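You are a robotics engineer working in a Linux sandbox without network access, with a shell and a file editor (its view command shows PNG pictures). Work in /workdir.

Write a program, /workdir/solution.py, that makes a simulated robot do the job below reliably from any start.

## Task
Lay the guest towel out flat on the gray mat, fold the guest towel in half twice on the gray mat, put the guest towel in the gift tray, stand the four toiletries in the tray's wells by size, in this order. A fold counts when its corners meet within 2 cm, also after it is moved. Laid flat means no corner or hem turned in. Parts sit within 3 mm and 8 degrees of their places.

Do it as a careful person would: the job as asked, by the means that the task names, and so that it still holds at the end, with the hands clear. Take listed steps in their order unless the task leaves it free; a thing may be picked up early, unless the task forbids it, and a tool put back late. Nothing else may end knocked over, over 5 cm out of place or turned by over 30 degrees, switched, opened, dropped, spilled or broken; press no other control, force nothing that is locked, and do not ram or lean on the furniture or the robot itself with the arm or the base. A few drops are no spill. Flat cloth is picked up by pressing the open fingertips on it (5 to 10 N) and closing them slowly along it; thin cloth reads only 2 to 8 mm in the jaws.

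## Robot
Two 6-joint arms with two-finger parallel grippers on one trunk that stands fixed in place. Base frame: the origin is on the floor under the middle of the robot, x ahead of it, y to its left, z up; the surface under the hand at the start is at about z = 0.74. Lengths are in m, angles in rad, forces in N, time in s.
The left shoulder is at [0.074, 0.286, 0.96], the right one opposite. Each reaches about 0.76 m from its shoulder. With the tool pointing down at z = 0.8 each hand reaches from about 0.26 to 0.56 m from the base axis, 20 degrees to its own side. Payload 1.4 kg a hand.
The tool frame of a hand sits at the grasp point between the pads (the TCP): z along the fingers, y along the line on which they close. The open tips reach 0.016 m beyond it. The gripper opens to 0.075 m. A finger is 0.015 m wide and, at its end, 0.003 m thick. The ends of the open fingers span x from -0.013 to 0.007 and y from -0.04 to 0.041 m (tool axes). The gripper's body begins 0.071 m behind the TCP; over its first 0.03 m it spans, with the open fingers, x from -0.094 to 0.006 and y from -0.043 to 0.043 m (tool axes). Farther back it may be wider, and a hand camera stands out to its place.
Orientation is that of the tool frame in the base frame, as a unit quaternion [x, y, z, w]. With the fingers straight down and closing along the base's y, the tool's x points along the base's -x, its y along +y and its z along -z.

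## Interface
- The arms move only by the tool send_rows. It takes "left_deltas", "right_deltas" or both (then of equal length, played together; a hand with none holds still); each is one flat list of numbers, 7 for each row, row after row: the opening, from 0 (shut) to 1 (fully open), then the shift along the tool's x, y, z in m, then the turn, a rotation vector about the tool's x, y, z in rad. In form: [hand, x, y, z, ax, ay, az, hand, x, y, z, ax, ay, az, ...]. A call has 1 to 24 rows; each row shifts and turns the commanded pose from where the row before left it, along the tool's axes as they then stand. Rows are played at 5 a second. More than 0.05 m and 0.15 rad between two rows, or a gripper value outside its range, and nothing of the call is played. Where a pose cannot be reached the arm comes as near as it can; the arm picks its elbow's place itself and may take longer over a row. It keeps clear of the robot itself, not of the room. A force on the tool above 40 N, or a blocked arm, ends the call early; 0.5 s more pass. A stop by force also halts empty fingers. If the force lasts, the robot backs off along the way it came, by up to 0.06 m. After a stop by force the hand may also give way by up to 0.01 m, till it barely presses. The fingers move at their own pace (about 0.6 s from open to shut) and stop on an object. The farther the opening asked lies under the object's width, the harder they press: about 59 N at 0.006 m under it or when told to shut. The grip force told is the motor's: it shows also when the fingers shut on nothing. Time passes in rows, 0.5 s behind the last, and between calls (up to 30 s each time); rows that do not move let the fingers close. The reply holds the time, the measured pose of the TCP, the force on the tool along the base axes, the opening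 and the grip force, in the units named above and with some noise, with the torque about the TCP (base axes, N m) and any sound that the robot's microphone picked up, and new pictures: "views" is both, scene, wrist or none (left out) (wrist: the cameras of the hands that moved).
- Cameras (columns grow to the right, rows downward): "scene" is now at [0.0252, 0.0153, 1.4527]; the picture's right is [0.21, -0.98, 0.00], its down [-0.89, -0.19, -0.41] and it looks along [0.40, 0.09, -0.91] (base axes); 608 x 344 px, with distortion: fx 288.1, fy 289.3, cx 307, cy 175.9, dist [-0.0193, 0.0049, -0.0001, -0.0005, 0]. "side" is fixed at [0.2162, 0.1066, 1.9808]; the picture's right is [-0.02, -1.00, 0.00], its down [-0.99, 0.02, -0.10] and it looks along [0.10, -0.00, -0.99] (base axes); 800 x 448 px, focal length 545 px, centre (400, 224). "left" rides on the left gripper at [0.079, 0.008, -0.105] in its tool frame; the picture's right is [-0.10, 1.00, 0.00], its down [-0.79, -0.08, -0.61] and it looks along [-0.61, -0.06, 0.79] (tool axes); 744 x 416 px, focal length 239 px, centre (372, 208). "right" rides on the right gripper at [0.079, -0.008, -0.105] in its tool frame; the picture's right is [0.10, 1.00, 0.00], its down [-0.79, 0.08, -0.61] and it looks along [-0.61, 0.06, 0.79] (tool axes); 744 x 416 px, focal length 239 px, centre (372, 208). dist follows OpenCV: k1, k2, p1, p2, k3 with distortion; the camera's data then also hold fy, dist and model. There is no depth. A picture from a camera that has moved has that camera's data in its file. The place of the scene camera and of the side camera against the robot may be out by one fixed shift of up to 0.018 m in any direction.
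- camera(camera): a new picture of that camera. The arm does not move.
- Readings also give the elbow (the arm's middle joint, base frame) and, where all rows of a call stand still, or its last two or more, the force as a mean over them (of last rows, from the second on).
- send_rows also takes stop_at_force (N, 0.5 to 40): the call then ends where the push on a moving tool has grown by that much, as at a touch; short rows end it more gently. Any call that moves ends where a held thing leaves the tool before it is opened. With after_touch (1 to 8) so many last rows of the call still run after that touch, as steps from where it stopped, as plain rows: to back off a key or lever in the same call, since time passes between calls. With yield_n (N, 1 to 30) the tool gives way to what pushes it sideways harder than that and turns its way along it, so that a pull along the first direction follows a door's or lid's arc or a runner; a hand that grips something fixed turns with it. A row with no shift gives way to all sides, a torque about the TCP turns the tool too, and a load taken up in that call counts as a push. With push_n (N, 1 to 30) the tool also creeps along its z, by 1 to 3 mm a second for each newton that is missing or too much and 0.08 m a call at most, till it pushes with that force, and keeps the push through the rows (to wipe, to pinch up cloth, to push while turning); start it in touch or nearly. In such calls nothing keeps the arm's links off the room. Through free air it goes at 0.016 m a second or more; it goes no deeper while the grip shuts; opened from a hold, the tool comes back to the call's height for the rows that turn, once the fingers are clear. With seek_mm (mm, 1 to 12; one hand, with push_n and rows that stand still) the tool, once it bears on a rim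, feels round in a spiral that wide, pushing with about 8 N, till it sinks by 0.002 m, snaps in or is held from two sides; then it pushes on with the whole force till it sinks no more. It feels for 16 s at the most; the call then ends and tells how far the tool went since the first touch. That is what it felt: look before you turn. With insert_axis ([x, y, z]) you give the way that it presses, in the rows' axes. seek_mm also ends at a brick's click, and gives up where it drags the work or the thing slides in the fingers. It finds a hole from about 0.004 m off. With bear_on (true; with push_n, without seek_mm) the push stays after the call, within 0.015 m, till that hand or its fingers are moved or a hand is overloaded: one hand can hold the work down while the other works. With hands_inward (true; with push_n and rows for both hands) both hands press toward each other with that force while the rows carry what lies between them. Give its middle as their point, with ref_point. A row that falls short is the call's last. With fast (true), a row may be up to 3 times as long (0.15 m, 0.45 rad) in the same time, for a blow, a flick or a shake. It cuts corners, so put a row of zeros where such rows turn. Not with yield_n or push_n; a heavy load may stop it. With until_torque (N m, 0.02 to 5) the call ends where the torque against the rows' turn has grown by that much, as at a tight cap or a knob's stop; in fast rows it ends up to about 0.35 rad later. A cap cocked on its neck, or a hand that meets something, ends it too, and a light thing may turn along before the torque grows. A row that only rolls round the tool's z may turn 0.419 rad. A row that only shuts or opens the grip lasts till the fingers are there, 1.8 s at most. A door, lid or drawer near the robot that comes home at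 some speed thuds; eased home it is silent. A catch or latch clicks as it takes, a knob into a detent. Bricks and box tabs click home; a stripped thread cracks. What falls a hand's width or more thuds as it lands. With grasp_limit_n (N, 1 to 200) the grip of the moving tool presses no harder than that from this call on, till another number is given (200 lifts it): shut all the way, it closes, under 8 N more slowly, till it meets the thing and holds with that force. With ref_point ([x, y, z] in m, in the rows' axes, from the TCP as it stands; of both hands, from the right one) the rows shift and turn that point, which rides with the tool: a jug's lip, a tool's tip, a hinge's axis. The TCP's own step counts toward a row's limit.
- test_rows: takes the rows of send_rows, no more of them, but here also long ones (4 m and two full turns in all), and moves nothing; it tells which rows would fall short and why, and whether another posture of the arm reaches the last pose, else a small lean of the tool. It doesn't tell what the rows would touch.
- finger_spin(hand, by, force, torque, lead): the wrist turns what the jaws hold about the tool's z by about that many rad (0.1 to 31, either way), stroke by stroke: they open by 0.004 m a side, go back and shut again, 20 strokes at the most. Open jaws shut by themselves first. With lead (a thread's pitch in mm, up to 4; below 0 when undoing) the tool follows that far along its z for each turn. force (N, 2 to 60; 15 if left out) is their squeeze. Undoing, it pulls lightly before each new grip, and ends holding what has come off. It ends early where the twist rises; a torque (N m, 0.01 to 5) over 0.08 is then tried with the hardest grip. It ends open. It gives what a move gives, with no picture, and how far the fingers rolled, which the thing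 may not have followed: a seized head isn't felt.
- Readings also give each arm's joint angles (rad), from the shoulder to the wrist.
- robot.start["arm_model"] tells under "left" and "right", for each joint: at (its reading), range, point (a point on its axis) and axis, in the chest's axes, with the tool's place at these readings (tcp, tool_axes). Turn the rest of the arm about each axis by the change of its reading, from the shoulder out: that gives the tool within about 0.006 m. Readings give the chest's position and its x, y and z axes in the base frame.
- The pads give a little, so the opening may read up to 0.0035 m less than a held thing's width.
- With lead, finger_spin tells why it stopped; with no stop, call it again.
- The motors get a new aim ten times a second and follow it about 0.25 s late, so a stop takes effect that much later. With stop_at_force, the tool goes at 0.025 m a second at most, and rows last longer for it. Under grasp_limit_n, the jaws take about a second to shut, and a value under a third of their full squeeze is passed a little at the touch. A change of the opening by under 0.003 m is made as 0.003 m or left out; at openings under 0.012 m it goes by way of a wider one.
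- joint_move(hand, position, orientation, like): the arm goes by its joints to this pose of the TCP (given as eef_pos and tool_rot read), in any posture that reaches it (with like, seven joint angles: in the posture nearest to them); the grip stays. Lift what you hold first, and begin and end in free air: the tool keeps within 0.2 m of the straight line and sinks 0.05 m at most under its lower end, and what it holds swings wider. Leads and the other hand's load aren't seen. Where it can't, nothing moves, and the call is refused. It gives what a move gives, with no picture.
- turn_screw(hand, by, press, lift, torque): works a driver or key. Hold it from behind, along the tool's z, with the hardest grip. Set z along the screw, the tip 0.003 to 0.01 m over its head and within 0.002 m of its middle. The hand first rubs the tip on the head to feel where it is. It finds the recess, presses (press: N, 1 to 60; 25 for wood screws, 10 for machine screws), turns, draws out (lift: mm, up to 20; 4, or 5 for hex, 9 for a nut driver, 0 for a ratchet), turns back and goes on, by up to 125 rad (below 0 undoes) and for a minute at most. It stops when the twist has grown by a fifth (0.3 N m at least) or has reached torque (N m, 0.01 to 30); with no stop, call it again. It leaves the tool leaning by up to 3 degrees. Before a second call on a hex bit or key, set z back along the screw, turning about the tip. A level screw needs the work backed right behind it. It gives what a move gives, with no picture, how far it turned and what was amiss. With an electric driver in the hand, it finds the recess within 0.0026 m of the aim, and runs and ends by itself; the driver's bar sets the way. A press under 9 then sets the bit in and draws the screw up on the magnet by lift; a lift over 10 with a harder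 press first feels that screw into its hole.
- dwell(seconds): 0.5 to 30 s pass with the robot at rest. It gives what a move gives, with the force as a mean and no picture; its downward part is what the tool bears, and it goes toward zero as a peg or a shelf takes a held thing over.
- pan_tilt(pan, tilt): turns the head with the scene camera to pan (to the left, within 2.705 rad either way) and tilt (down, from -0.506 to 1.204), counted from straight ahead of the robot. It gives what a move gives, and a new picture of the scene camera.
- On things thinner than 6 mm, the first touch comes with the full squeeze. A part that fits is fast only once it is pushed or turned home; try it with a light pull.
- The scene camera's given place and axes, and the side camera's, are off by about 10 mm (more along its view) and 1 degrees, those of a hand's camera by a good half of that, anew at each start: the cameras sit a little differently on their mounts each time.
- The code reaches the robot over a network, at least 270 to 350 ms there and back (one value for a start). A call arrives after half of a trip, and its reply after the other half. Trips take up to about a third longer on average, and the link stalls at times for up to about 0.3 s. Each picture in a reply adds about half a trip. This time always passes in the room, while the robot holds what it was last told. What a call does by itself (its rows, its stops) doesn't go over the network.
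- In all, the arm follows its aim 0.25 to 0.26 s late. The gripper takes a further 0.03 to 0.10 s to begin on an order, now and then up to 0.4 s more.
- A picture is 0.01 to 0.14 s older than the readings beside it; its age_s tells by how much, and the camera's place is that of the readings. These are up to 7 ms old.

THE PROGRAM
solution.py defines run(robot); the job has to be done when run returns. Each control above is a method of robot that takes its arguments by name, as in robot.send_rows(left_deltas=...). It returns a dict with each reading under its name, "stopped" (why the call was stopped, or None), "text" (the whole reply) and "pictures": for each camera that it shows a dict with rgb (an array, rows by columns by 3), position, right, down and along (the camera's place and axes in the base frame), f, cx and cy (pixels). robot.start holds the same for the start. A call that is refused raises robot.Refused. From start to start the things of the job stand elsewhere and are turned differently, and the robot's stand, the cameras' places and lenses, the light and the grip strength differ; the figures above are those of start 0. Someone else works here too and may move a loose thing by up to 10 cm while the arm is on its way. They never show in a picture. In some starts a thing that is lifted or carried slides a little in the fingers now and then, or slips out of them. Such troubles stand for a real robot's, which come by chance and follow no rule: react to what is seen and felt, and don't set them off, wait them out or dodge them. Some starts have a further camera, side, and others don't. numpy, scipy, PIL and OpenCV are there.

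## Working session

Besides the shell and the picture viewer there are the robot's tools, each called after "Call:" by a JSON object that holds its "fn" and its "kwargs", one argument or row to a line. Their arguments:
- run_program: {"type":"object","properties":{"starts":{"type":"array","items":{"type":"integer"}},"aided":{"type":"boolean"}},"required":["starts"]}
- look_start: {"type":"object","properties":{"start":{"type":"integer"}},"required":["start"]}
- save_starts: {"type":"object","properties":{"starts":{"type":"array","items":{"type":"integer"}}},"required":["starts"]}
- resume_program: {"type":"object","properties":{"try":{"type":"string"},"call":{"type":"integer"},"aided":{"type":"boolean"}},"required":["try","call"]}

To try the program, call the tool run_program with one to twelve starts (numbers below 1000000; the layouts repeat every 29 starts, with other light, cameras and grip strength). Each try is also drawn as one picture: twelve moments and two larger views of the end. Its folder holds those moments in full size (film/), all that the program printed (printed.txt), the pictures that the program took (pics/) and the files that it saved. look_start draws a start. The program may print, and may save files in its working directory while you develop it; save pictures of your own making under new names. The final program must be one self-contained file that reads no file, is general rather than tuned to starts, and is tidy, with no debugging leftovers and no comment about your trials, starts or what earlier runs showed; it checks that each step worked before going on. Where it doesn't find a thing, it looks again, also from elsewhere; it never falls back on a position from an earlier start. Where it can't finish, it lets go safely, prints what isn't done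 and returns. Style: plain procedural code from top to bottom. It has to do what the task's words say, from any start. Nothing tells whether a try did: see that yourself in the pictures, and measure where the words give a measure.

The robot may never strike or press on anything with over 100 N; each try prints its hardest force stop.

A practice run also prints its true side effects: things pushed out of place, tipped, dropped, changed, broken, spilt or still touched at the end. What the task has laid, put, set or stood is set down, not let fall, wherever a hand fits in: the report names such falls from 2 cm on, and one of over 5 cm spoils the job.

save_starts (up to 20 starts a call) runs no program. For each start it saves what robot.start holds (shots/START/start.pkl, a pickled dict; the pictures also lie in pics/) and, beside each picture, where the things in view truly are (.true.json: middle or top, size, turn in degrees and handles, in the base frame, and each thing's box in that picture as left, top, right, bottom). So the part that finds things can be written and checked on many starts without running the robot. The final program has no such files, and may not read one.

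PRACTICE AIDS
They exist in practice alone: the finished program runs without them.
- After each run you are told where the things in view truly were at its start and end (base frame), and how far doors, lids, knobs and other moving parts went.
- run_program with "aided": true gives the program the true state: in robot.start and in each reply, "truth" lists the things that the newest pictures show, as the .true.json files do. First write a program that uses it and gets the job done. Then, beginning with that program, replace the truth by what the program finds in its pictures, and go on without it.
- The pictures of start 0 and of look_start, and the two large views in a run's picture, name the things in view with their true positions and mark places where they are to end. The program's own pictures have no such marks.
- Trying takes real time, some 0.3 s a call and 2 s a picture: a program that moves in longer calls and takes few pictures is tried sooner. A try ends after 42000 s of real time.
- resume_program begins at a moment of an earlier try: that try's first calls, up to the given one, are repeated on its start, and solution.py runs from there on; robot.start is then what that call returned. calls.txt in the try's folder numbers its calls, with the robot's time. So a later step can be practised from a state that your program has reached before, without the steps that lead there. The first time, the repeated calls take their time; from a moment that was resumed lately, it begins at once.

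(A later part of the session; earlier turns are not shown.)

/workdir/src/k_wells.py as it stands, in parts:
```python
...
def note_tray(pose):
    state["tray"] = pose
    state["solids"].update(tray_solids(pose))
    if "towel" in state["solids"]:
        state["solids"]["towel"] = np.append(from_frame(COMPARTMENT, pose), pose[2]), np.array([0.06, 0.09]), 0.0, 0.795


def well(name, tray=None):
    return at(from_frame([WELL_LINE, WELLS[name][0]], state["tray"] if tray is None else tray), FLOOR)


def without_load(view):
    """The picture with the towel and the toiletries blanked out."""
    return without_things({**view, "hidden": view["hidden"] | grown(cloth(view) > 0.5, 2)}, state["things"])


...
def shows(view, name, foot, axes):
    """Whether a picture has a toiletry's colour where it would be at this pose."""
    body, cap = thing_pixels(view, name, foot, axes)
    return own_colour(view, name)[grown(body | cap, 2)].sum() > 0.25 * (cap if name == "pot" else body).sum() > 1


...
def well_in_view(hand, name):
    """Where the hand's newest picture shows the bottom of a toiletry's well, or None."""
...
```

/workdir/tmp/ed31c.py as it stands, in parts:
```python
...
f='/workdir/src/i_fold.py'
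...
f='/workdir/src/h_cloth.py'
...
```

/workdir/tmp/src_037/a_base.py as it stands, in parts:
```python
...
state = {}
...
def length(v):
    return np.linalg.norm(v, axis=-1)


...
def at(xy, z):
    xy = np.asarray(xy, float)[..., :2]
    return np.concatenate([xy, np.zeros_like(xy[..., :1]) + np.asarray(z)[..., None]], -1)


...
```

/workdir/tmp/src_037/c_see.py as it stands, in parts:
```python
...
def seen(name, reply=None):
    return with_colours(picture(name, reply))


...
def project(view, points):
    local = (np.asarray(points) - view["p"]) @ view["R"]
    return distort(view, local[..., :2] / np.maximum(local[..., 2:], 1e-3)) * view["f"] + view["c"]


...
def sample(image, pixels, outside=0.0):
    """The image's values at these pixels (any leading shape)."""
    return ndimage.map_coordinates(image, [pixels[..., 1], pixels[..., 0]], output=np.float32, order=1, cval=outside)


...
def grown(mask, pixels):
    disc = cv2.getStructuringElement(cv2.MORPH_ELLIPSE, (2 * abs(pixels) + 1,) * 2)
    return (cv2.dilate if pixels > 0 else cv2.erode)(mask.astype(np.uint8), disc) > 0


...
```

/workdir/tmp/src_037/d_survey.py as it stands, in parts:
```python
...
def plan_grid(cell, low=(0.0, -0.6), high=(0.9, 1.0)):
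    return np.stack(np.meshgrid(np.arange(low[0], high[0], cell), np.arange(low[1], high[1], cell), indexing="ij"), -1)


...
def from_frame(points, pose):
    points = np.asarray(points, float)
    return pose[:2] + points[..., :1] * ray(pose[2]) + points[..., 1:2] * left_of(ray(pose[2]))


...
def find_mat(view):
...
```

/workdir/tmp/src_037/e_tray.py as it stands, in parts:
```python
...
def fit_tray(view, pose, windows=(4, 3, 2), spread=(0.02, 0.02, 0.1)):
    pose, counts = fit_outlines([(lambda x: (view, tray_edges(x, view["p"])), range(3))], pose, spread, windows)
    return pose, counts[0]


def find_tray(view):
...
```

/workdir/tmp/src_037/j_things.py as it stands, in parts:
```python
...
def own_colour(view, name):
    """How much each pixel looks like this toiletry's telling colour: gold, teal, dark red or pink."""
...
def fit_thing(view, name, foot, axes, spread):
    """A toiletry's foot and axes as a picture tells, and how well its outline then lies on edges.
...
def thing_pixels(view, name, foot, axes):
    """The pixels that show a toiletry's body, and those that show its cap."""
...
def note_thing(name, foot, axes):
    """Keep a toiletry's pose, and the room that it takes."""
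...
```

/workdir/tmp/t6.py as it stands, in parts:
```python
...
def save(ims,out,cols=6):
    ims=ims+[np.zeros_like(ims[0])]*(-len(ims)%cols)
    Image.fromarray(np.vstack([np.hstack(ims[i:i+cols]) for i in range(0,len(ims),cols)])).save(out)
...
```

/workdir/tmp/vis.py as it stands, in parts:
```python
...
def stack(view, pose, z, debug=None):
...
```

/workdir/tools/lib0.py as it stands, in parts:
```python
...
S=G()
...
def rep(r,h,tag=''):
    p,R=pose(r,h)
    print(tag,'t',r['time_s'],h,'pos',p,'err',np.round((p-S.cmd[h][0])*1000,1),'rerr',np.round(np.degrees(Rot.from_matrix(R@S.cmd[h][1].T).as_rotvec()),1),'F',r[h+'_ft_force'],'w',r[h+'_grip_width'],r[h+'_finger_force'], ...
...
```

View /workdir/tmp/v.png

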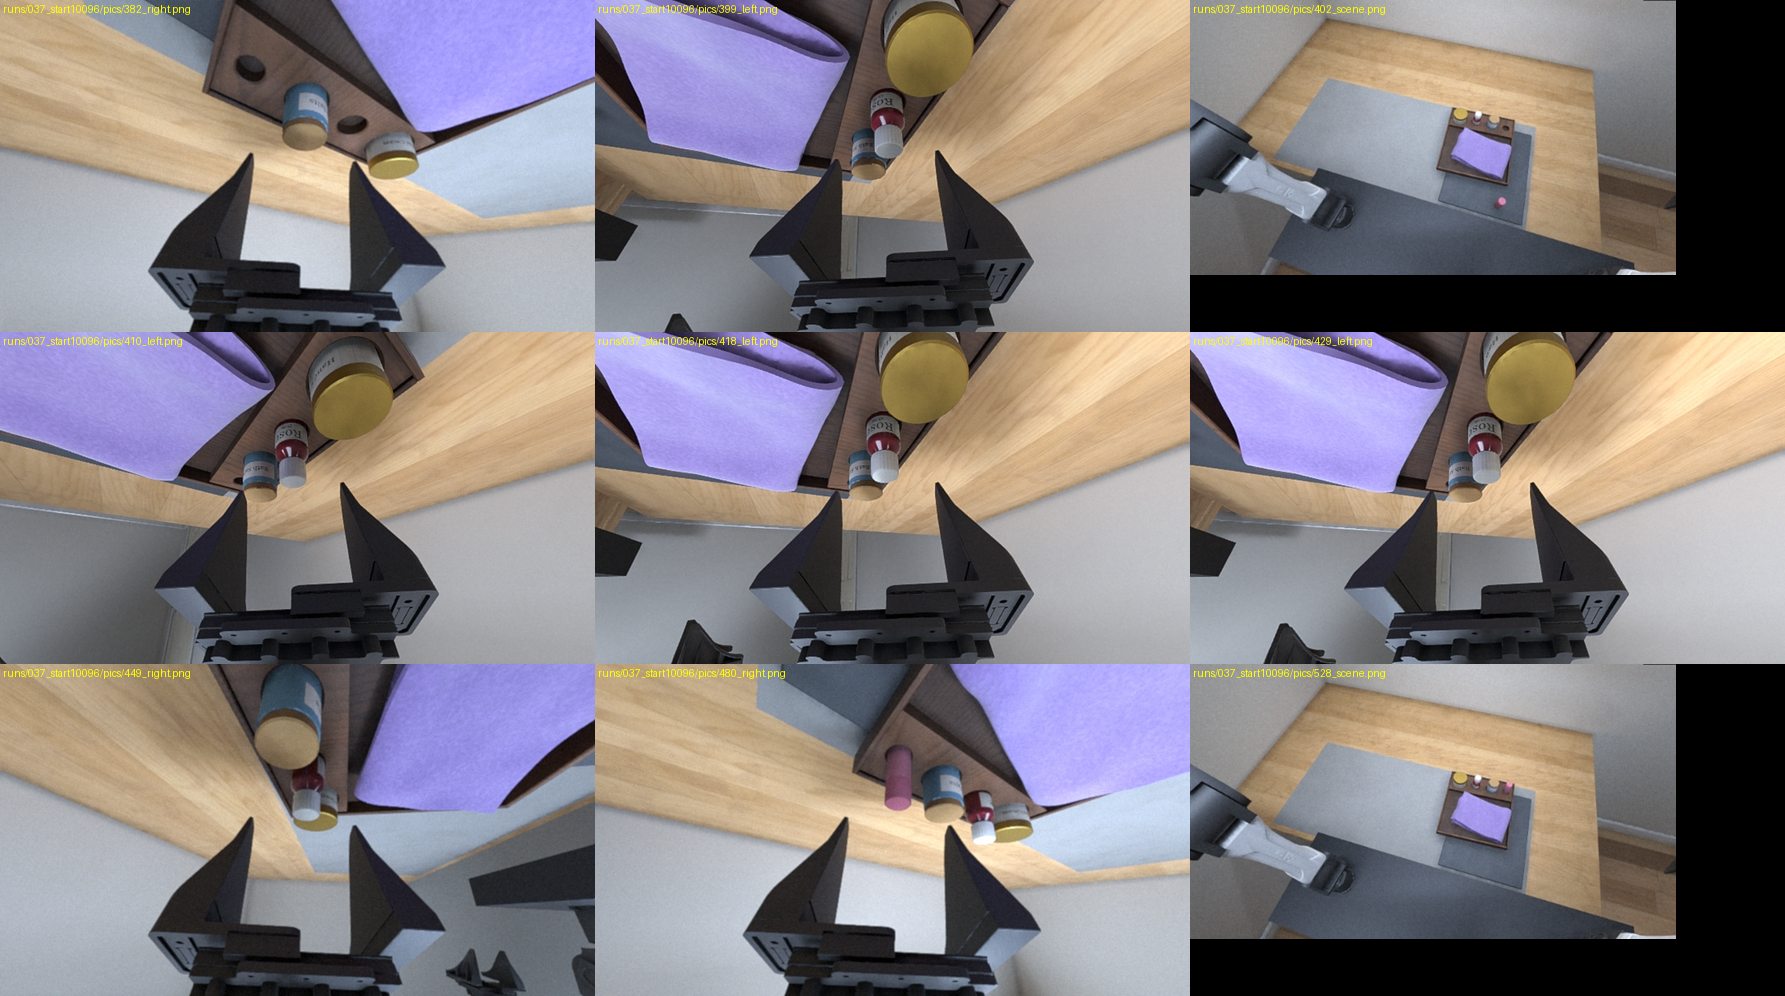

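```bash
cd /workdir; cat src/c_see.py src/e_tray.py; d=$(ls -d runs/037_start10096*)/pics; cat $d/399_left.json
```

```text
# ---------------------------------------------------------------- cameras

LIGHT, WARM, TRAY = range(3)
FINGER = np.array([[0.007, 0, 0.016], [-0.007, 0, 0.016], [0.007, 0.003, 0.016], [-0.007, 0.003, 0.016],
                   [0.003, 0.009, -0.007], [0.014, 0, -0.066], [0.01, 0.024, -0.066],
                   [-0.06, 0, -0.058], [-0.05, 0.024, -0.066]])
NEAR_TIP = np.array([0.007, 0.0, 0.015])


def picture(name, reply=None):
    """A picture with its camera's data, as the robot tells them."""
    reply = reply or state["reply"]
    shown = reply["pictures"][name]
    view = dict(name=name, rgb=shown["rgb"], dist=shown.get("dist"),
                f=np.array([shown["f"], shown.get("fy", shown["f"])]), c=np.array([shown["cx"], shown["cy"]]) - 0.5)
    p, R = np.array(shown["position"], float), np.column_stack([shown["right"], shown["down"], shown["along"]])
    if name in HANDS:
        tool_p, tool_R = view["reading"] = reading(name, reply)
        view.update(lines=joint_lines(name, tool_p, tool_R), jaw=reply[name + "_grip_width"])
        p, R = tool_R.T @ (p - tool_p), tool_R.T @ R
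    view["told"] = p, R
    return placed(view)


def placed(view, error=None):
    """The picture with its camera put where it really is."""
    name, (p, R) = view["name"], view["told"]
    if name not in HANDS:
        error = state["head"] if error is None else error
        return {**view, "p": p + error[3:], "R": turn(error[:3]) @ R}
    error = state["error"][name] if error is None else error
    tool_p, tool_R = true_pose(name, *view["reading"], error, view["lines"])
    askew = turn(error[10:])
    p = NEAR_TIP + askew @ (p + state["mount"][name] - NEAR_TIP)
    return {**view, "p": tool_p + tool_R @ p, "R": tool_R @ askew @ R, "tool": (tool_p, tool_R)}


def nudged(view, change):
    """The picture with its camera, and its hand, turned about the camera and shifted."""
    askew = turn(change[:3])
    moved = {**view, "p": view["p"] + change[3:], "R": askew @ view["R"]}
    if "tool" in view:
        moved["tool"] = moved["p"] + askew @ (view["tool"][0] - view["p"]), askew @ view["tool"][1]
    return moved


def look(name):
    """A new picture, with its colours worked out."""
    state["reply"] = {**state["reply"], **state["robot"].camera(camera=name)}
    return seen(name)


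def seen(name, reply=None):
    return with_colours(picture(name, reply))


def distort(view, xy):
    if view["dist"] is None:
        return xy
    k1, k2, p1, p2, k3 = view["dist"]
    x, y = xy[..., 0], xy[..., 1]
    r = np.minimum(x * x + y * y, 4.0)
    gain = 1 + r * (k1 + r * (k2 + r * k3))
    return np.stack([x * gain + 2 * p1 * x * y + p2 * (r + 2 * x * x),
                     y * gain + 2 * p2 * x * y + p1 * (r + 2 * y * y)], -1)


def project(view, points):
    local = (np.asarray(points) - view["p"]) @ view["R"]
    return distort(view, local[..., :2] / np.maximum(local[..., 2:], 1e-3)) * view["f"] + view["c"]


def rays(view, pixels):
    shown = (np.asarray(pixels, float) - view["c"]) / view["f"]
    xy = shown
    for _ in range(4):
        xy = xy + shown - distort(view, xy)
    return np.concatenate([xy, np.ones_like(xy[..., :1])], -1) @ view["R"].T


def on_level(view, pixels, z):
    d = rays(view, pixels)
    return view["p"] + d * (z - view["p"][2]) / np.minimum(d[..., 2:], -1e-3)


def sample(image, pixels, outside=0.0):
    """The image's values at these pixels (any leading shape)."""
    return ndimage.map_coordinates(image, [pixels[..., 1], pixels[..., 0]], output=np.float32, order=1, cval=outside)


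def covered(view, points):
    """The pixels that the hull of these points covers."""
    mask = np.zeros(view["rgb"].shape[:2], np.uint8)
    pixels = np.round(np.clip(project(view, points), -5000, 5000)).astype(np.int32)
    cv2.fillConvexPoly(mask, cv2.convexHull(pixels.reshape(-1, 2)), 1)
    return mask > 0


def grown(mask, pixels):
    disc = cv2.getStructuringElement(cv2.MORPH_ELLIPSE, (2 * abs(pixels) + 1,) * 2)
    return (cv2.dilate if pixels > 0 else cv2.erode)(mask.astype(np.uint8), disc) > 0


def finger_points(jaw, side):
    return (FINGER + [0, jaw / 2, 0]) * [1, side, 1]


def ramp(value, low, high):
    return np.clip((value - low) / (high - low), 0, 1)


def with_colours(view):
    """Add lightness, red and yellow tint (zero on the mat), and what the camera's own hand hides."""
    level = np.log(cv2.GaussianBlur(view["rgb"].astype(np.float32), (0, 0), 0.7) + 6)
    light, red, yellow = level.mean(2), level[..., 0] - level[..., 1], level[..., 1] - level[..., 2]
    gray = (np.hypot(red, yellow) < 0.17) & (light >= np.median(light))
    guess = (np.median(red[gray]), np.median(yellow[gray])) if gray.any() else (0.0, 0.0)
    cast = state["cast"].get(view["name"], guess)
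    red, yellow = red - cast[0], yellow - cast[1]
    hidden = np.zeros(light.shape, bool)
    if view["name"] in HANDS:
        p, R = view["tool"]
        body = np.array([[0.006, y, z] for y in (-0.05, 0.05) for z in (-0.058, -0.11)])
        for part in (finger_points(view["jaw"], 1), finger_points(view["jaw"], -1), body):
            hidden |= covered(view, p + part @ R.T)
        hidden = grown(hidden, 4)
    brown = ramp(red, 0.06, 0.16) * ramp(1.1 * red - yellow, -0.02, 0.06) * ramp(yellow, -0.02, 0.04)
    maps = [light, 1.5 * np.clip(yellow, 0, 0.6), cv2.GaussianBlur(brown, (0, 0), 0.7)]
    return {**view, "light": light, "red": red, "yellow": yellow, "cast": cast, "hidden": hidden, "maps": maps}


def fingertip_pixels(rgb):
    value = cv2.GaussianBlur(rgb.astype(np.float32), (0, 0), 0.7).max(2)
    tips = []
    for x0, x1 in ((255, 365), (380, 490)):
        part = value[130:260, x0:x1]
        dark, light = np.percentile(part, [8, 80])
        labels, _ = ndimage.label(part < dark + min(0.45 * (light - dark), 35))
        foot = labels[-1][labels[-1] > 0]
        if not len(foot):
            return None
        ys, xs = np.nonzero(labels == np.bincount(foot).argmax())
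        if ys.min() < 4:
            return None
        x = xs[ys <= ys.min() + 2].mean()
        line = ys.min() + np.linspace(-4, 4, 81)
        column = ndimage.map_coordinates(part, [line, np.full(81, x)], order=1)
        tips.append((x + x0, line[np.argmax(column < (column[0] + column[-1]) / 2)] + 130))
    return np.array(tips)


def mount_error(view):
    """How far a hand camera sits off its told place, as the open fingertips show it, or None."""
    pixels = fingertip_pixels(view["rgb"])
    if pixels is None:
        return None
    p, R = view["told"]
    d = rays({**view, "R": R}, pixels)
    span = np.array([0.0, view["jaw"] + 0.0032, 0.0])
    depth = np.linalg.lstsq(np.column_stack([-d[0], d[1]]), span, rcond=None)[0]
    error = NEAR_TIP - p - depth @ d / 2
    return error if length(depth[1] * d[1] - depth[0] * d[0] - span) < 0.002 and length(error) < 0.035 else None


# ---------------------------------------------------------------- fitting outlines

def edge(points, tangents, falling, channel, shown=True):
    """Points of an outline; the picture's channel falls across it toward `falling`."""
    rows = np.zeros((len(points), 11))
    rows[:, :3], rows[:, 3:6], rows[:, 6:9], rows[:, 9], rows[:, 10] = points, tangents, falling, channel, shown
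    return rows


def straight_edge(a, b, falling, channel, shown=True, count=24):
    return edge(a + np.outer(np.linspace(0.03, 0.97, count), b - a), unit(b - a), falling, channel, shown)


def find_edges(view, rows, window):
    """Look across an outline for the picture's edges: pixels, normals, offsets, trust and whether in view."""
    pixels = project(view, rows[:, :3])
    normals = unit(left_of(project(view, rows[:, :3] + 1e-3 * rows[:, 3:6]) - pixels))
    normals *= np.sign(((project(view, rows[:, :3] + 1e-3 * rows[:, 6:9]) - pixels) * normals).sum(1))[:, None]
    along = np.arange(-window - 3, window + 3.1, 0.5)
    track = pixels[:, None] + normals[:, None] * along[:, None]
    blocked = sample(view["hidden"], track, 1.0) > 0
    profile = np.zeros(blocked.shape, np.float32)
    for channel in np.unique(rows[:, 9]).astype(int):
        profile[rows[:, 9] == channel] = sample(view["maps"][channel], track[rows[:, 9] == channel])
    blur = 1.5 + window / 8
    fall = -2.5 * blur * ndimage.gaussian_filter1d(profile, blur, axis=1, order=1)
    fall[ndimage.maximum_filter1d(blocked, int(5 * blur), axis=1)] = 0
    score = np.minimum(fall, 0.5 + 0.1 * fall) * np.exp(-0.7 * (along / window) ** 2)
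    score[(fall < np.roll(fall, 1, 1)) | (fall < np.roll(fall, -1, 1))] = -1
    best = np.argmax(score[:, 4:-4], 1) + 4
    before, peak, after = (fall[np.arange(len(rows)), best + k] for k in (-1, 0, 1))
    offsets = along[best] + np.clip(0.25 * (before - after) / np.minimum(before - 2 * peak + after, -1e-6), -1, 1)
    in_view = rows[:, 10] * ~blocked[:, len(along) // 2] * ((rows[:, :3] - view["p"]) @ view["R"][:, 2] > 0.03)
    return pixels, normals, offsets, ramp(peak, 0.08, 0.3) * in_view, in_view


def fit_outlines(sights, x, spread, windows, centre=None):
    """Fit parameters to pictures. A sight is (outline, indices it depends on); outline(x) gives (view, edge rows).

    Returns the parameters, and for each sight how many points are in view and how many lie on an edge."""
    x = np.array(x, float)
    centre = x.copy() if centre is None else centre
    for window in windows:
        slopes, offsets, trust, counts = [], [], [], []
        for outline, used in sights:
            view, rows = outline(x)
            pixels, normals, offset, weight, in_view = find_edges(view, rows, window)
            slope = np.zeros((len(rows), len(x)))
            for k in used:
                near_view, near_rows = outline(x + 1e-5 * (np.arange(len(x)) == k))
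                slope[:, k] = ((project(near_view, near_rows[:, :3]) - pixels) * normals).sum(1) / 1e-5
            slopes.append(slope * (weight > 0)[:, None])
            offsets.append(offset)
            trust.append(weight)
            counts.append((in_view.sum(), (weight * (np.abs(offset) < 1.5)).sum()))
        J, offset, weight = np.vstack(slopes), np.concatenate(offsets), np.concatenate(trust)
        prior = np.diag((max(window / 2, 1.5) / np.asarray(spread)) ** 2)
        change = np.zeros(len(x))
        for scale in (1.0, 0.6, 0.4, 0.3):
            w = weight / (1 + ((offset - J @ change) / (scale * window)) ** 2) ** 2
            change = np.linalg.solve(J.T @ (J * w[:, None]) + prior, J.T @ (w * offset) - prior @ (x - centre))
        x += change
    return x, np.array(counts)


# ---------------------------------------------------------------- the tray

TRAY_HALF = np.array([0.127, 0.12])
BOARD_HALF = np.array([0.165, 0.135])
WALL, BOARD_TOP, FLOOR, STRIP_TOP, RIM = 0.005, 0.75, 0.7565, 0.769, 0.774
STRIP, WELL_LINE = 0.0507, 0.0862
COMPARTMENT, COMPARTMENT_HALF = np.array([-0.036, 0.0]), np.array([0.086, 0.115])
WELLS = {"pot": (0.0818, 0.026), "vial": (0.0199, 0.0153), "tube": (-0.0381, 0.0193), "balm": (-0.092, 0.0113)}


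def tray_edges(pose, seen_from):
    """The tray's outline; its frame's x runs from the towel's compartment to the wells."""
    local = in_frame(seen_from, pose)
    count = 24 if seen_from[2] > 1.2 else 48
    rows = []
    for n in np.array([[1.0, 0, 0], [-1, 0, 0], [0, 1, 0], [0, -1, 0]]):
        t = at(left_of(n), 0.0)
        out, half = np.abs(n[:2]) @ TRAY_HALF, np.abs(t[:2]) @ TRAY_HALF
        beyond = local @ n[:2] - out
        a, b = n * out - t * half, n * out + t * half
        z = BOARD_TOP + 0.001 if beyond > 0 else RIM
        rows.append(straight_edge(at(a, z), at(b, z), n, TRAY, beyond < 0.03 or count > 24, count))
        rows.append(straight_edge(at(a, RIM), at(b, RIM), n, LIGHT, beyond > 0.012, count))
        a, b = n * (out - WALL) - t * (half - WALL), n * (out - WALL) + t * (half - WALL)
        a[0], b[0] = min(a[0], STRIP), min(b[0], STRIP)
        shown, top = local @ n[:2] < a @ n - 0.03, STRIP_TOP if n[0] > 0 else RIM
        rows.append(straight_edge(at(a, top), at(b, top), -n, LIGHT, shown))
        rows.append(straight_edge(at(a, FLOOR), at(b, FLOOR), n, LIGHT, shown))
    for along, radius in WELLS.values():
        centre = np.array([WELL_LINE, along])
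        n = at(ray(heading(centre - local) + np.linspace(-1.1, 1.1, 14)), 0.0)
        slant = length(centre - local) / (seen_from[2] - RIM)
        rows.append(edge(at(centre, STRIP_TOP) + n * radius, at(left_of(n), 0.0), -n, LIGHT, slant > 0.2))
        rows.append(edge(at(centre, FLOOR) + n * radius, at(left_of(n), 0.0), n, LIGHT, 0.2 < slant < 80 * radius)[3:-3])
    rows = np.vstack(rows)
    rows[:, :9] = (rows[:, :9].reshape(-1, 3) @ turn(UP * pose[2]).T).reshape(-1, 9)
    rows[:, :2] += pose[:2]
    return rows


def tray_solids(pose):
    """The tray as boxes that the hands keep clear of."""
    (u, v), wall = TRAY_HALF, WALL / 2
    boxes = [((0, 0), (u, v), FLOOR), (((u + STRIP) / 2, 0), ((u - STRIP) / 2, v), STRIP_TOP)]
    for sign in (1, -1):
        boxes += [((sign * (u - wall), 0), (wall, v), RIM), ((0, sign * (v - wall)), (u, wall), RIM)]
    return {f"tray {k}": (np.append(from_frame(middle, pose), pose[2]), np.array(half), 0.0, top)
            for k, (middle, half, top) in enumerate(boxes)}


def fit_tray(view, pose, windows=(4, 3, 2), spread=(0.02, 0.02, 0.1)):
    pose, counts = fit_outlines([(lambda x: (view, tray_edges(x, view["p"])), range(3))], pose, spread, windows)
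    return pose, counts[0]


def find_tray(view):
    grid = plan_grid(0.006, (0.1, -0.5), (0.85, 0.8))
    brown = sample(view["maps"][TRAY], project(view, at(grid, RIM - 0.005)))
    brown *= box_distance(in_frame(grid, state["mat"]), MAT) < 0.12

    def pattern(local):
        d = box_distance(local, TRAY_HALF)
        return [0.5 * share(d < 0) + 0.5 * share((d < 0) & (d > -0.02)) - share((d > 0) & (d < 0.02))]
    rough, score = best_match([brown], grid, pattern, 0.2, np.radians(np.arange(0, 90, 3)))
    if score < 0.4:
        return None
    fits = [fit_tray(view, rough + [0, 0, k * np.pi / 2], (6, 4, 3, 2)) for k in range(4)]
    pose, counts = max(fits, key=lambda fit: fit[1][1] / max(fit[1][0], 1))
    return pose if counts[1] > 0.3 * counts[0] else None


def find_board(view, tray):
    """The dark board that tray and toiletries stand on; the robot's plate may hide its near side."""
    grid = plan_grid(0.005, (0.0, -0.5), (0.85, 0.8))
    light = sample(view["light"], project(view, at(grid, BOARD_TOP)))
    off_mat = box_distance(in_frame(grid, state["mat"]), MAT)
    dark = ramp(np.percentile(light[off_mat < 0], 75) - light, 0.3, 0.55) - 0.5
    dark *= (box_distance(in_frame(grid, tray), TRAY_HALF) > 0.012) & (off_mat < 0.02) & (grid[..., 0] > 0.2)

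    def pattern(local):
        d = box_distance(local, BOARD_HALF)
        return [share((d < 0) & (d > -0.03)) + share(d < 0) - share((d > 0) & (d < 0.015))]
    pose, score = best_match([dark.astype(np.float32)], grid, pattern, 0.24, state["mat"][2] + np.radians(np.arange(-15, 16, 3)))
    clear = {**view, "hidden": view["maps"][TRAY] > 0.5}
    sight = (lambda x: (clear, rectangle_edges(x, BOARD_HALF, BOARD_TOP, LIGHT, 1, 40)), range(3))
    return fit_outlines([sight], pose, (0.02, 0.02, 0.05), (6, 4, 3))[0] if score > 0.1 else None
{"position": [0.4587, 0.1218, 0.9116], "right": [0.9062, 0.4228, 0.0053], "down": [0.2051, -0.4503, 0.8689], "along": [0.3698, -0.7863, -0.4949], "f": 238.9, "cx": 372.0, "cy": 208.0, "age_s": 0.021}
```

```bash
cd /workdir; cat tools/lib0.py | head -30; cat > tools/rep.py <<'EOF'
# views from a clean run's pictures (no calibration)
import json,numpy as np,sys
from PIL import Image
def load(S,d,stem,jaw=0.075):
    name=stem.split('_')[1]; j=json.load(open(f'{d}/{stem}.json')); j['rgb']=np.array(Image.open(f'{d}/{stem}.png').convert('RGB'))
    reply={'pictures':{name:j}}
    if name in('left','right'):
        s=1 if name=='left' else -1
        Rc=np.array([[-0.10*s,1,0],[-0.79,-0.08*s,-0.61],[-0.61,-0.06*s,0.79]]).T
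        u,_,v=np.linalg.svd(np.column_stack([j['right'],j['down'],j['along']])@Rc.T); R=u@v
        p=np.array(j['position'])-R@[0.079,0.008*s,-0.105]
        reply.update({name+'_eef_pos':p,name+'_tool_rot':S.Rotation.from_matrix(R).as_quat(),name+'_grip_width':jaw})
    S.state['reply']=reply
    return S.seen(name)
def init(S):
    S.state.update(head=np.zeros(6),cast={},solids={},things={},berth=0.0,error={h:np.zeros(13) for h in S.HANDS},mount={h:np.zeros(3) for h in S.HANDS},mat=np.array([0.42,0.15,0.0]))
EOF
cat > tmp/t1.py <<'EOF'
import sys; sys.path[:0]=['/workdir','/workdir/tools']
import numpy as np, solution as S, rep, glob
np.set_printoptions(precision=4,suppress=True)
d=glob.glob('runs/037_start10096*')[0]+'/pics'
rep.init(S)
v=rep.load(S,d,'402_scene'); t=S.find_tray(S.without_load(v)); print(t); S.note_tray(t)
for n in ('pot','tube','vial'): S.note_thing(n,S.well(n),np.eye(3))
for st in ('402_scene','403_scene','404_scene','405_scene','406_scene','407_right'):
    v=rep.load(S,d,st); S.note_tray(t); 
    for n in ('pot','tube','vial'): S.note_thing(n,S.well(n),np.eye(3))
    p,c=S.fit_tray(S.without_load(v),t,(6,4,3,2)); print(st,p,c,[S.shows(v,n,S.well(n),np.eye(3)) for n in ('pot','tube','vial')])
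    body,cap=S.thing_pixels(v,'vial',S.well('vial'),np.eye(3)); print(S.own_colour(v,'vial')[S.grown(body|cap,2)].sum(),body.sum())
for st in ('399_left','410_left','418_left','429_left','449_right'):
    S.note_tray(t)
    for n in ('pot','tube','vial'): S.note_thing(n,S.well(n),np.eye(3))
    v=rep.load(S,d,st); h=st.split('_')[1]
    b=S.well_in_view(h,'vial')
    print(st,b,S.state['tray']-t, None if b is None else [(f[0]-b,f[2]) for f in [S.fit_thing(v,'vial',b+S.UP*.003,np.eye(3),np.array([0.003, 0.003, 0.006, 0.01, 0.01]))]])
EOF
python tmp/t1.py
```

```text
import numpy as np, json, os, time
from scipy.spatial.transform import Rotation as Rot
np.set_printoptions(precision=4,suppress=True,linewidth=200)
class G: pass
S=G()
def rv(v): return Rot.from_rotvec(v).as_matrix()
def toolR(yaw=0,tilt=0,az=0):
    R=rv([0,0,yaw])@np.diag([-1.,1,-1])
    return rv(np.array([np.sin(az),-np.cos(az),0])*tilt)@R
def pose(r,h): return np.array(r[h+'_eef_pos']),Rot.from_quat(r[h+'_tool_rot']).as_matrix()
def init(robot):
    S.robot=robot;S.last=robot.start
    S.cmd={h:pose(robot.start,h) for h in('left','right')}
    S.open={h:min(1,robot.start[h+'_grip_width']/0.075) for h in('left','right')}
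def rows_to(h,way,step=0.04,rstep=0.12):
    p,R=S.cmd[h];o=S.open[h];rows=[]
    for w in way:
        p1=p if w[0] is None else np.array(w[0],float);R1=R if w[1] is None else w[1]
        o1=w[2] if len(w)>2 and w[2] is not None else o
        ang=Rot.from_matrix(R.T@R1).as_rotvec()
        n=max(1,int(np.ceil(max(np.linalg.norm(p1-p)/step,np.linalg.norm(ang)/rstep))))
        if len(w)>3: n=max(n,w[3])
        for k in range(n):
            Rk=R@rv(ang*k/n)
            rows.append([o+(o1-o)*(k+1)/n,*(Rk.T@(p1-p)/n),*(ang/n)])
        p,R,o=p1,R1,o1
    return rows,(p,R),o
def rep(r,h,tag=''):
    p,R=pose(r,h)
    print(tag,'t',r['time_s'],h,'pos',p,'err',np.round((p-S.cmd[h][0])*1000,1),'rerr',np.round(np.degrees(Rot.from_matrix(R@S.cmd[h][1].T).as_rotvec()),1),'F',r[h+'_ft_force'],'w',r[h+'_grip_width'],r[h+'_finger_force'],r['stopped'],flush=True)
NoneTraceback (most recent call last):
  File "/workdir/tmp/t1.py", line 6, in <module>
    v=rep.load(S,d,'402_scene'); t=S.find_tray(S.without_load(v)); print(t); S.note_tray(t)
                                                                             ~~~~~~~~~~~^^^
  File "/workdir/solution.py", line 2118, in note_tray
    state["solids"].update(tray_solids(pose))
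                           ~~~~~~~~~~~^^^^^^
  File "/workdir/solution.py", line 686, in tray_solids
    return {f"tray {k}": (np.append(from_frame(middle, pose), pose[2]), np.array(half), 0.0, top)
                                    ~~~~~~~~~~^^^^^^^^^^^^^^
  File "/workdir/solution.py", line 518, in from_frame
    return pose[:2] + points[..., :1] * ray(pose[2]) + points[..., 1:2] * left_of(ray(pose[2]))
           ~~~~^^^^
TypeError: 'NoneType' object is not subscriptable
```

```bash
cd /workdir; sed -n 1,147p src/d_survey.py
```

```text
# ---------------------------------------------------------------- the table

MAT, MAT_TOP = np.array([0.2, 0.45]), 0.7413
PARK = {"left": (np.array([0.09, 0.55, 0.98]), tool_axes(1.4)), "right": (np.array([0.26, -0.48, 0.98]), tool_axes(-0.4))}
TOUR = {"left": [(0.40, 0.30, 0.98, 0.0, 0.45), (0.33, 0.10, 0.94, -1.6, 0.0), (0.25, 0.50, 0.92, -0.6, 0.0),
                 (0.38, 0.46, 0.94, 1.8, 0.25)],
        "right": [(0.36, -0.33, 0.98, 0.0, 0.45), (0.33, -0.28, 0.94, 1.4, 0.0), (0.26, 0.04, 0.93, 0.2, 0.2),
                  (0.38, 0.10, 0.94, 2.2, 0.55)]}
ARM_SPREAD = np.array([0.012, 0.012, 0.012, 0.06, 0.05, 0.06, 0.03, 0.004, 0.007, 0.005, 0.01, 0.01, 0.01])
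PLAY = np.array([0.005] * 3 + [0.001] * 3)
HEAD_SPREAD = np.array([0.015] * 3 + [0.015] * 3)


def plan_grid(cell, low=(0.0, -0.6), high=(0.9, 1.0)):
    return np.stack(np.meshgrid(np.arange(low[0], high[0], cell), np.arange(low[1], high[1], cell), indexing="ij"), -1)


def in_frame(points, pose):
    """Points in the frame of something that lies at pose (x, y, heading)."""
    d = np.asarray(points)[..., :2] - pose[:2]
    return np.stack([d @ ray(pose[2]), d @ left_of(ray(pose[2]))], -1)


def from_frame(points, pose):
    points = np.asarray(points, float)
    return pose[:2] + points[..., :1] * ray(pose[2]) + points[..., 1:2] * left_of(ray(pose[2]))


def box_distance(local, half):
    d = np.abs(local) - half
    return length(np.maximum(d, 0)) + np.minimum(d.max(-1), 0)


def best_match(layers, grid, pattern, size, angles):
    """The pose at which a pattern (weights for each layer, by place in its own frame) fits best, and its score."""
    cell = grid[1, 0, 0] - grid[0, 0, 0]
    span = np.arange(-int(size / cell), int(size / cell) + 1) * cell
    local = np.stack(np.meshgrid(span, span, indexing="ij"), -1)
    best = -np.inf, None
    for angle in angles:
        weights = pattern(in_frame(local, np.array([0.0, 0.0, angle])))
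        score = sum(cv2.filter2D(layer, -1, w.astype(np.float32), borderType=cv2.BORDER_CONSTANT)
                    for layer, w in zip(layers, weights))
        if score.max() > best[0]:
            best = score.max(), np.append(grid[np.unravel_index(score.argmax(), score.shape)], angle)
    return best[1], best[0]


def share(mask):
    return mask / max(mask.sum(), 1)


def find_mat(view):
    grid = plan_grid(0.008)
    wood = sample(ramp(view["yellow"], 0.15, 0.3), project(view, at(grid, TABLE)))

    def pattern(local):
        d = box_distance(local, MAT)
        return [share((d > 0) & (d < 0.024)) - 0.5 * share((d < 0) & (d > -0.024)) - 2 * share(d < 0)]
    pose, score = best_match([wood], grid, pattern, 0.55, np.radians(np.arange(-20, 21, 2)))
    return pose if score > 0.25 else None


def rectangle_edges(pose, half, z, channel, inward, count=24):
    corners = at(from_frame(half * np.array([[1, 1], [-1, 1], [-1, -1], [1, -1]]), pose), z)
    return np.vstack([straight_edge(a, b, at(left_of(unit(b - a)), 0.0) * inward, channel, count=count)
                      for a, b in zip(corners, np.roll(corners, -1, 0))])


def calibrate(views, mat):
    """Fit the mat's place and the errors of both arms and of all cameras to the mat's edges."""
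    slots = {"scene": np.arange(3, 9), "left": np.arange(9, 22), "right": np.arange(22, 35)}
    home = {h: reading(h, state["robot"].start) for h in HANDS}
    home_lines = {h: joint_lines(h, *home[h]) for h in HANDS}

    def error_of(name, x):
        error = x[slots[name]]
        if name in HANDS:
            error[7:10] += home[name][0] + error[7:10] - true_pose(name, *home[name], error, home_lines[name])[0]
        return error

    def sights(with_tray):
        found = []
        for k, view in enumerate(views):
            own = 38 + 6 * k + np.arange(6)
            used = np.concatenate([np.arange(3), slots[view["name"]], own, [35, 36, 37]])
            bright = np.percentile(view["light"][view["yellow"] >= np.percentile(view["yellow"], 85)], 75)
            shaded = view["hidden"] | (view["light"] < bright - 0.6) | (view["maps"][TRAY] > 0.7)

            def posed(x, view=view, own=own):
                return nudged(placed(view, error_of(view["name"], x)), x[own] * (view["name"] in HANDS))
            found.append((lambda x, posed=posed, shaded=shaded: (
                {**posed(x), "hidden": shaded}, rectangle_edges(x[:3], MAT, MAT_TOP, WARM, 1, 50)), used))
            if with_tray:
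                found.append((lambda x, posed=posed, eye=posed(x)["p"]: (posed(x), tray_edges(x[35:38], eye)[::2]), used))
        return found
    spread = np.concatenate([[0.03] * 3, HEAD_SPREAD, ARM_SPREAD, ARM_SPREAD, [0.03] * 3, *[PLAY] * len(views)])
    x = np.append(mat, np.zeros(len(spread) - 3))
    centre = x.copy()
    x, counts = fit_outlines(sights(False), x, spread, (40, 28, 18, 11, 7, 4))
    state["mat"] = x[:3]
    tray = find_tray(placed(views[0], error_of("scene", x)))
    if tray is not None:
        x[35:38] = centre[35:38] = tray
        x = fit_outlines(sights(True), x, spread, (5, 4, 3), centre)[0]
    names = np.array([view["name"] for view in views])
    if any(counts[names == name, 1].sum() < 0.3 * counts[names == name, 0].sum() for name in slots):
        return False
    state.update(mat=x[:3], head=error_of("scene", x), error={h: error_of(h, x) for h in HANDS})
    state["aim"] = {h: true_pose(h, *state["sent"][h]) for h in HANDS}
    state["tray"] = None if tray is None else x[35:38]
    for name in slots:
        tints = []
        for view in (placed(view) for view in views if view["name"] == name):
            pixels = project(view, at(from_frame(plan_grid(0.02, -MAT + 0.03, MAT - 0.03), x[:3]), TABLE))
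            free = (sample(view["hidden"], pixels, 1.0) == 0) & (sample(view["light"], pixels) > 4.3)
            tint = np.column_stack([sample(view["red"], pixels[free]), sample(view["yellow"], pixels[free])])
            tints.append(tint[length(tint) < 0.15] + view["cast"])
        if len(np.vstack(tints)) > 20:
            state["cast"][name] = tuple(np.median(np.vstack(tints), 0))
    return True


def survey():
    """Show the mat to all cameras, and learn from its edges how arms and cameras really stand."""
    state["robot"].pan_tilt(pan=0.3, tilt=1.1)
    replies = []
    for stops in zip(*TOUR.values()):
        paths = {h: [step(stop[:3], tool_axes(stop[3], stop[4], bearing(h, stop)), JAW), step()]
                 for h, stop in zip(TOUR, stops)}
        if not move(paths, speed=0.1, views="wrist"):
            return False
        replies.append(state["reply"])
    move({h: [step(*PARK[h])] for h in HANDS}, speed=0.1)
    scene = look("scene")
    views = [scene]
    for hand in HANDS:
        lightest = np.max([reply["pictures"][hand]["rgb"] for reply in replies], 0)
        error = mount_error({**picture(hand, replies[0]), "rgb": lightest})
        if error is None:
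            return False
        state["mount"][hand] = error
        views += [seen(hand, reply) for reply in replies]
    mat = find_mat(scene)
    return mat is not None and calibrate(views, mat)
```

```bash
cd /workdir; cat > tmp/t1.py <<'EOF'
import sys; sys.path[:0]=['/workdir','/workdir/tools']
import numpy as np, solution as S, rep, glob,os
np.set_printoptions(precision=4,suppress=True)
d=glob.glob('runs/037_start10096*')[0]+'/pics'
rep.init(S)
sc=sorted(f[:-4] for f in os.listdir(d) if f.endswith('scene.png'))
for st in sc[:3]+['402_scene']:
    v=rep.load(S,d,st); m=S.find_mat(v); S.state['mat']=m
    px=S.project(v,S.at(S.from_frame(S.plan_grid(0.02,-S.MAT+.03,S.MAT-.03),m),S.TABLE)); t=np.stack([S.sample(v['red'],px),S.sample(v['yellow'],px)],-1).reshape(-1,2); t=t[S.length(t)<.15]
    print(st,m,v['cast'],np.median(t,0)+v['cast'],S.find_tray(v),S.find_tray(S.without_load(v)))
    if st==sc[2]: S.state['cast']['scene']=tuple(np.median(t,0)+v['cast'])
from PIL import Image
Image.fromarray(np.hstack([v['rgb'][60:260,260:460],np.dstack([(v['maps'][2][60:260,260:460]*255).astype('u1')]*3),np.dstack([(S.own_colour(v,'vial')[60:260,260:460]*255).astype('u1')]*3)])).resize((1800,600),0).save('tmp/v.png')
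EOF
python tmp/t1.py
```

```text
Traceback (most recent call last):
  File "/workdir/tmp/t1.py", line 9, in <module>
    px=S.project(v,S.at(S.from_frame(S.plan_grid(0.02,-S.MAT+.03,S.MAT-.03),m),S.TABLE)); t=np.stack([S.sample(v['red'],px),S.sample(v['yellow'],px)],-1).reshape(-1,2); t=t[S.length(t)<.15]
                        ~~~~~~~~~~~~^^^^^^^^^^^^^^^^^^^^^^^^^^^^^^^^^^^^^^^^^^
  File "/workdir/solution.py", line 518, in from_frame
    return pose[:2] + points[..., :1] * ray(pose[2]) + points[..., 1:2] * left_of(ray(pose[2]))
           ~~~~^^^^
TypeError: 'NoneType' object is not subscriptable
```

View /workdir/tmp/v.png

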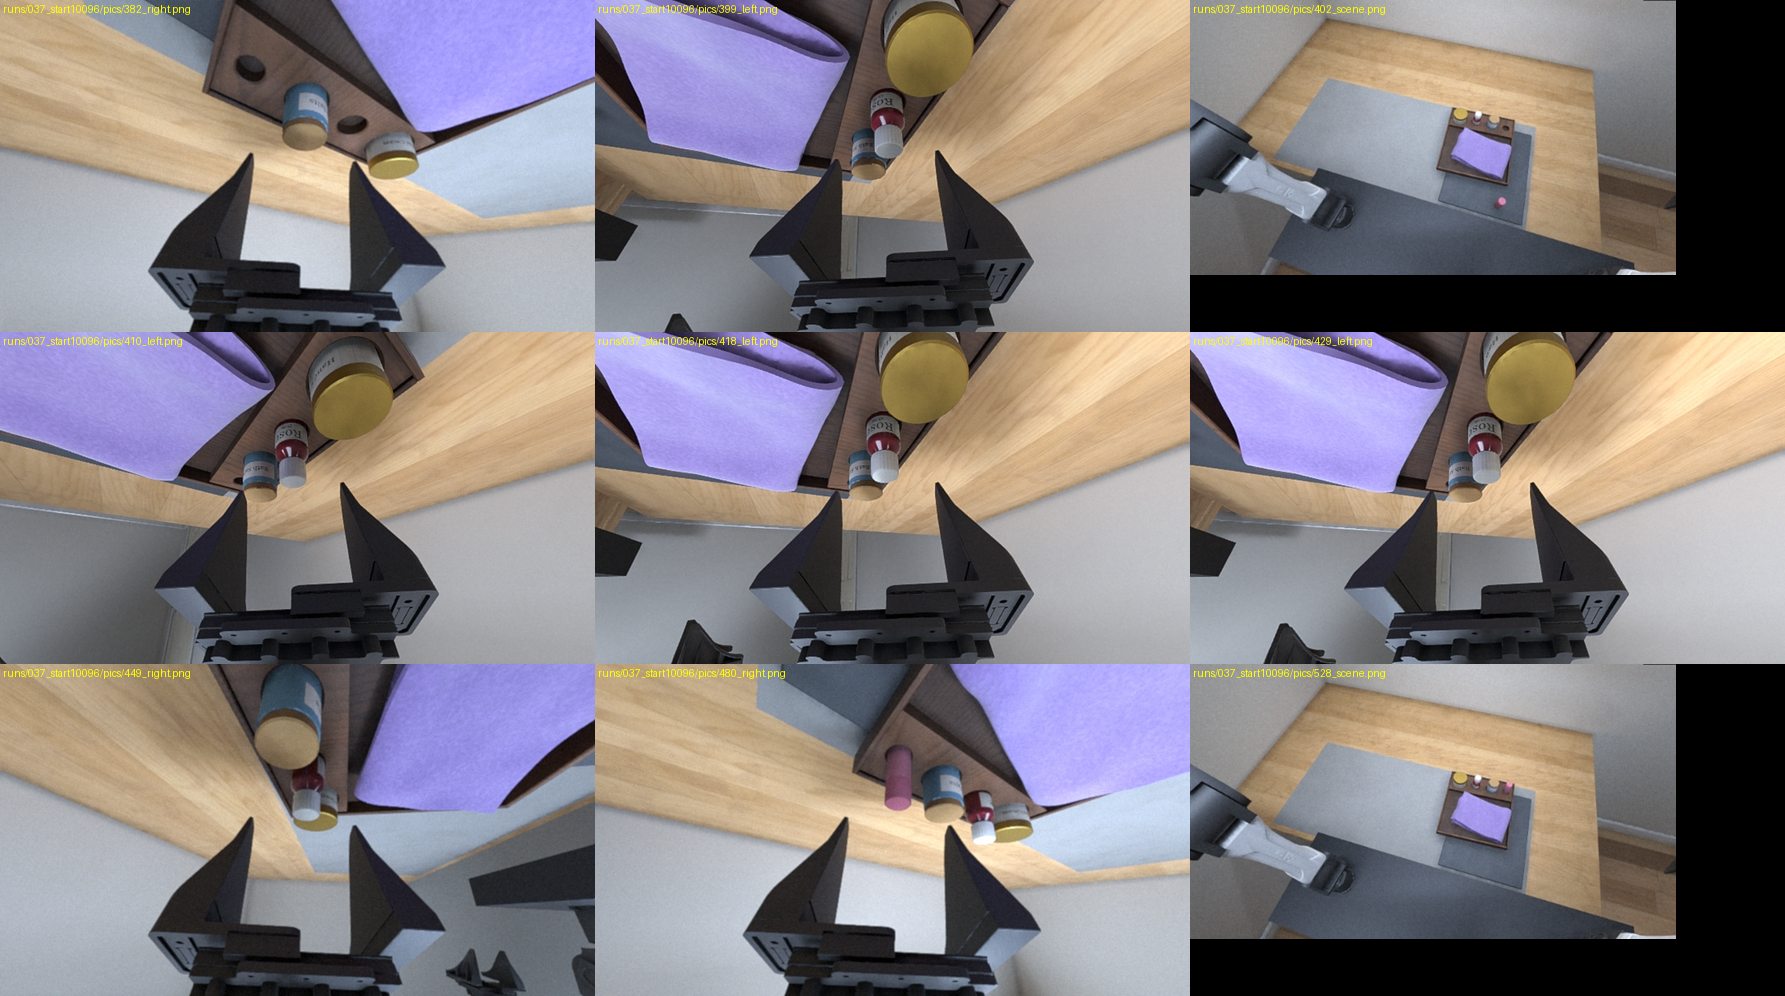

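```bash
cd /workdir; sed -i 's/; S.state\[.mat.\]=m$/\n    if m is None: print(st,"no mat",v["cast"]); m=S.state["mat"]\n    S.state["mat"]=m/' tmp/t1.py; python tmp/t1.py; ls runs/037_start10096*/pics | grep scene.png | head -5
```

```text
000_scene no mat (np.float32(-0.0075929165), np.float32(-0.015220404))
000_scene [0.42 0.15 0.  ] (np.float32(-0.0075929165), np.float32(-0.015220404)) [-0.0498 -0.0776] [ 0.3952 -0.0134  0.0564] [ 0.3952 -0.0134  0.0564]
001_scene no mat (np.float32(-0.004656315), np.float32(-0.013263226))
001_scene [0.42 0.15 0.  ] (np.float32(-0.004656315), np.float32(-0.013263226)) [-0.05   -0.0751] [ 0.3959 -0.0139  0.0546] [ 0.3959 -0.0139  0.0546]
009_scene [0.344 0.216 0.   ] (np.float32(-0.0030601025), np.float32(-0.014740944)) [-0.0492 -0.0673] [ 0.3956 -0.0143  0.054 ] [ 0.3956 -0.0143  0.054 ]
402_scene [0.344 0.216 0.   ] (np.float32(-0.04920205), np.float32(-0.06729816)) [-0.0503 -0.0665] [ 0.3969 -0.0147  0.0518] [ 0.3972 -0.0146  0.0531]
000_scene.png
001_scene.png
009_scene.png
010_scene.png
011_scene.png
```

```bash
cd /workdir; cat >> tmp/t1.py <<'EOF'
t=S.find_tray(S.without_load(v)); S.note_tray(t)
for st in ('402_scene','403_scene','404_scene','405_scene','406_scene','407_right'):
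    v=rep.load(S,d,st); S.note_tray(t); 
    for n in ('pot','tube','vial'): S.note_thing(n,S.well(n),np.eye(3))
    p,c=S.fit_tray(S.without_load(v),t,(6,4,3,2)); print(st,p,c,[S.shows(v,n,S.well(n),np.eye(3)) for n in ('pot','tube','vial')])
    body,cap=S.thing_pixels(v,'vial',S.well('vial'),np.eye(3)); print(S.own_colour(v,'vial')[S.grown(body|cap,2)].sum(),body.sum())
for st in ('399_left','410_left','418_left','429_left','449_right'):
    S.note_tray(t)
    for n in ('pot','tube','vial'): S.note_thing(n,S.well(n),np.eye(3))
    v=rep.load(S,d,st); h=st.split('_')[1]
    b=S.well_in_view(h,'vial')
    print(st,b,S.state['tray']-t, None if b is None else [(f[0]-b,f[2]) for f in [S.fit_thing(v,'vial',b+S.UP*.003,np.eye(3),np.array([0.003, 0.003, 0.006, 0.01, 0.01]))]])
EOF
python tmp/t1.py | tail -18
```

```text
402_scene [0.344 0.216 0.   ] (np.float32(-0.04920205), np.float32(-0.06729816)) [-0.0503 -0.0665] [ 0.3969 -0.0147  0.0518] [ 0.3972 -0.0146  0.0531]
402_scene [ 0.3991 -0.0147  0.0469] [184.     113.7257] [np.True_, np.False_, np.True_]
36.286102 132
403_scene [ 0.3938 -0.009   0.0435] [193.     117.9087] [np.True_, np.False_, np.True_]
39.8936 137
404_scene [ 0.398  -0.0146  0.0498] [182.     119.2706] [np.True_, np.False_, np.True_]
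37.165627 132
405_scene [ 0.406 -0.018  0.049] [129.      99.6401] [np.True_, np.False_, np.True_]
49.13539 156
406_scene [ 0.3987 -0.0148  0.0469] [184.     110.4818] [np.True_, np.False_, np.True_]
37.30471 132
407_right [ 0.3889 -0.0054  0.1324] [155.      18.9899] [np.False_, np.False_, np.False_]
16.978268 683
399_left None [0. 0. 0.] None
410_left None [0. 0. 0.] None
418_left None [0. 0. 0.] None
429_left None [0. 0. 0.] None
449_right None [0. 0. 0.] None
```

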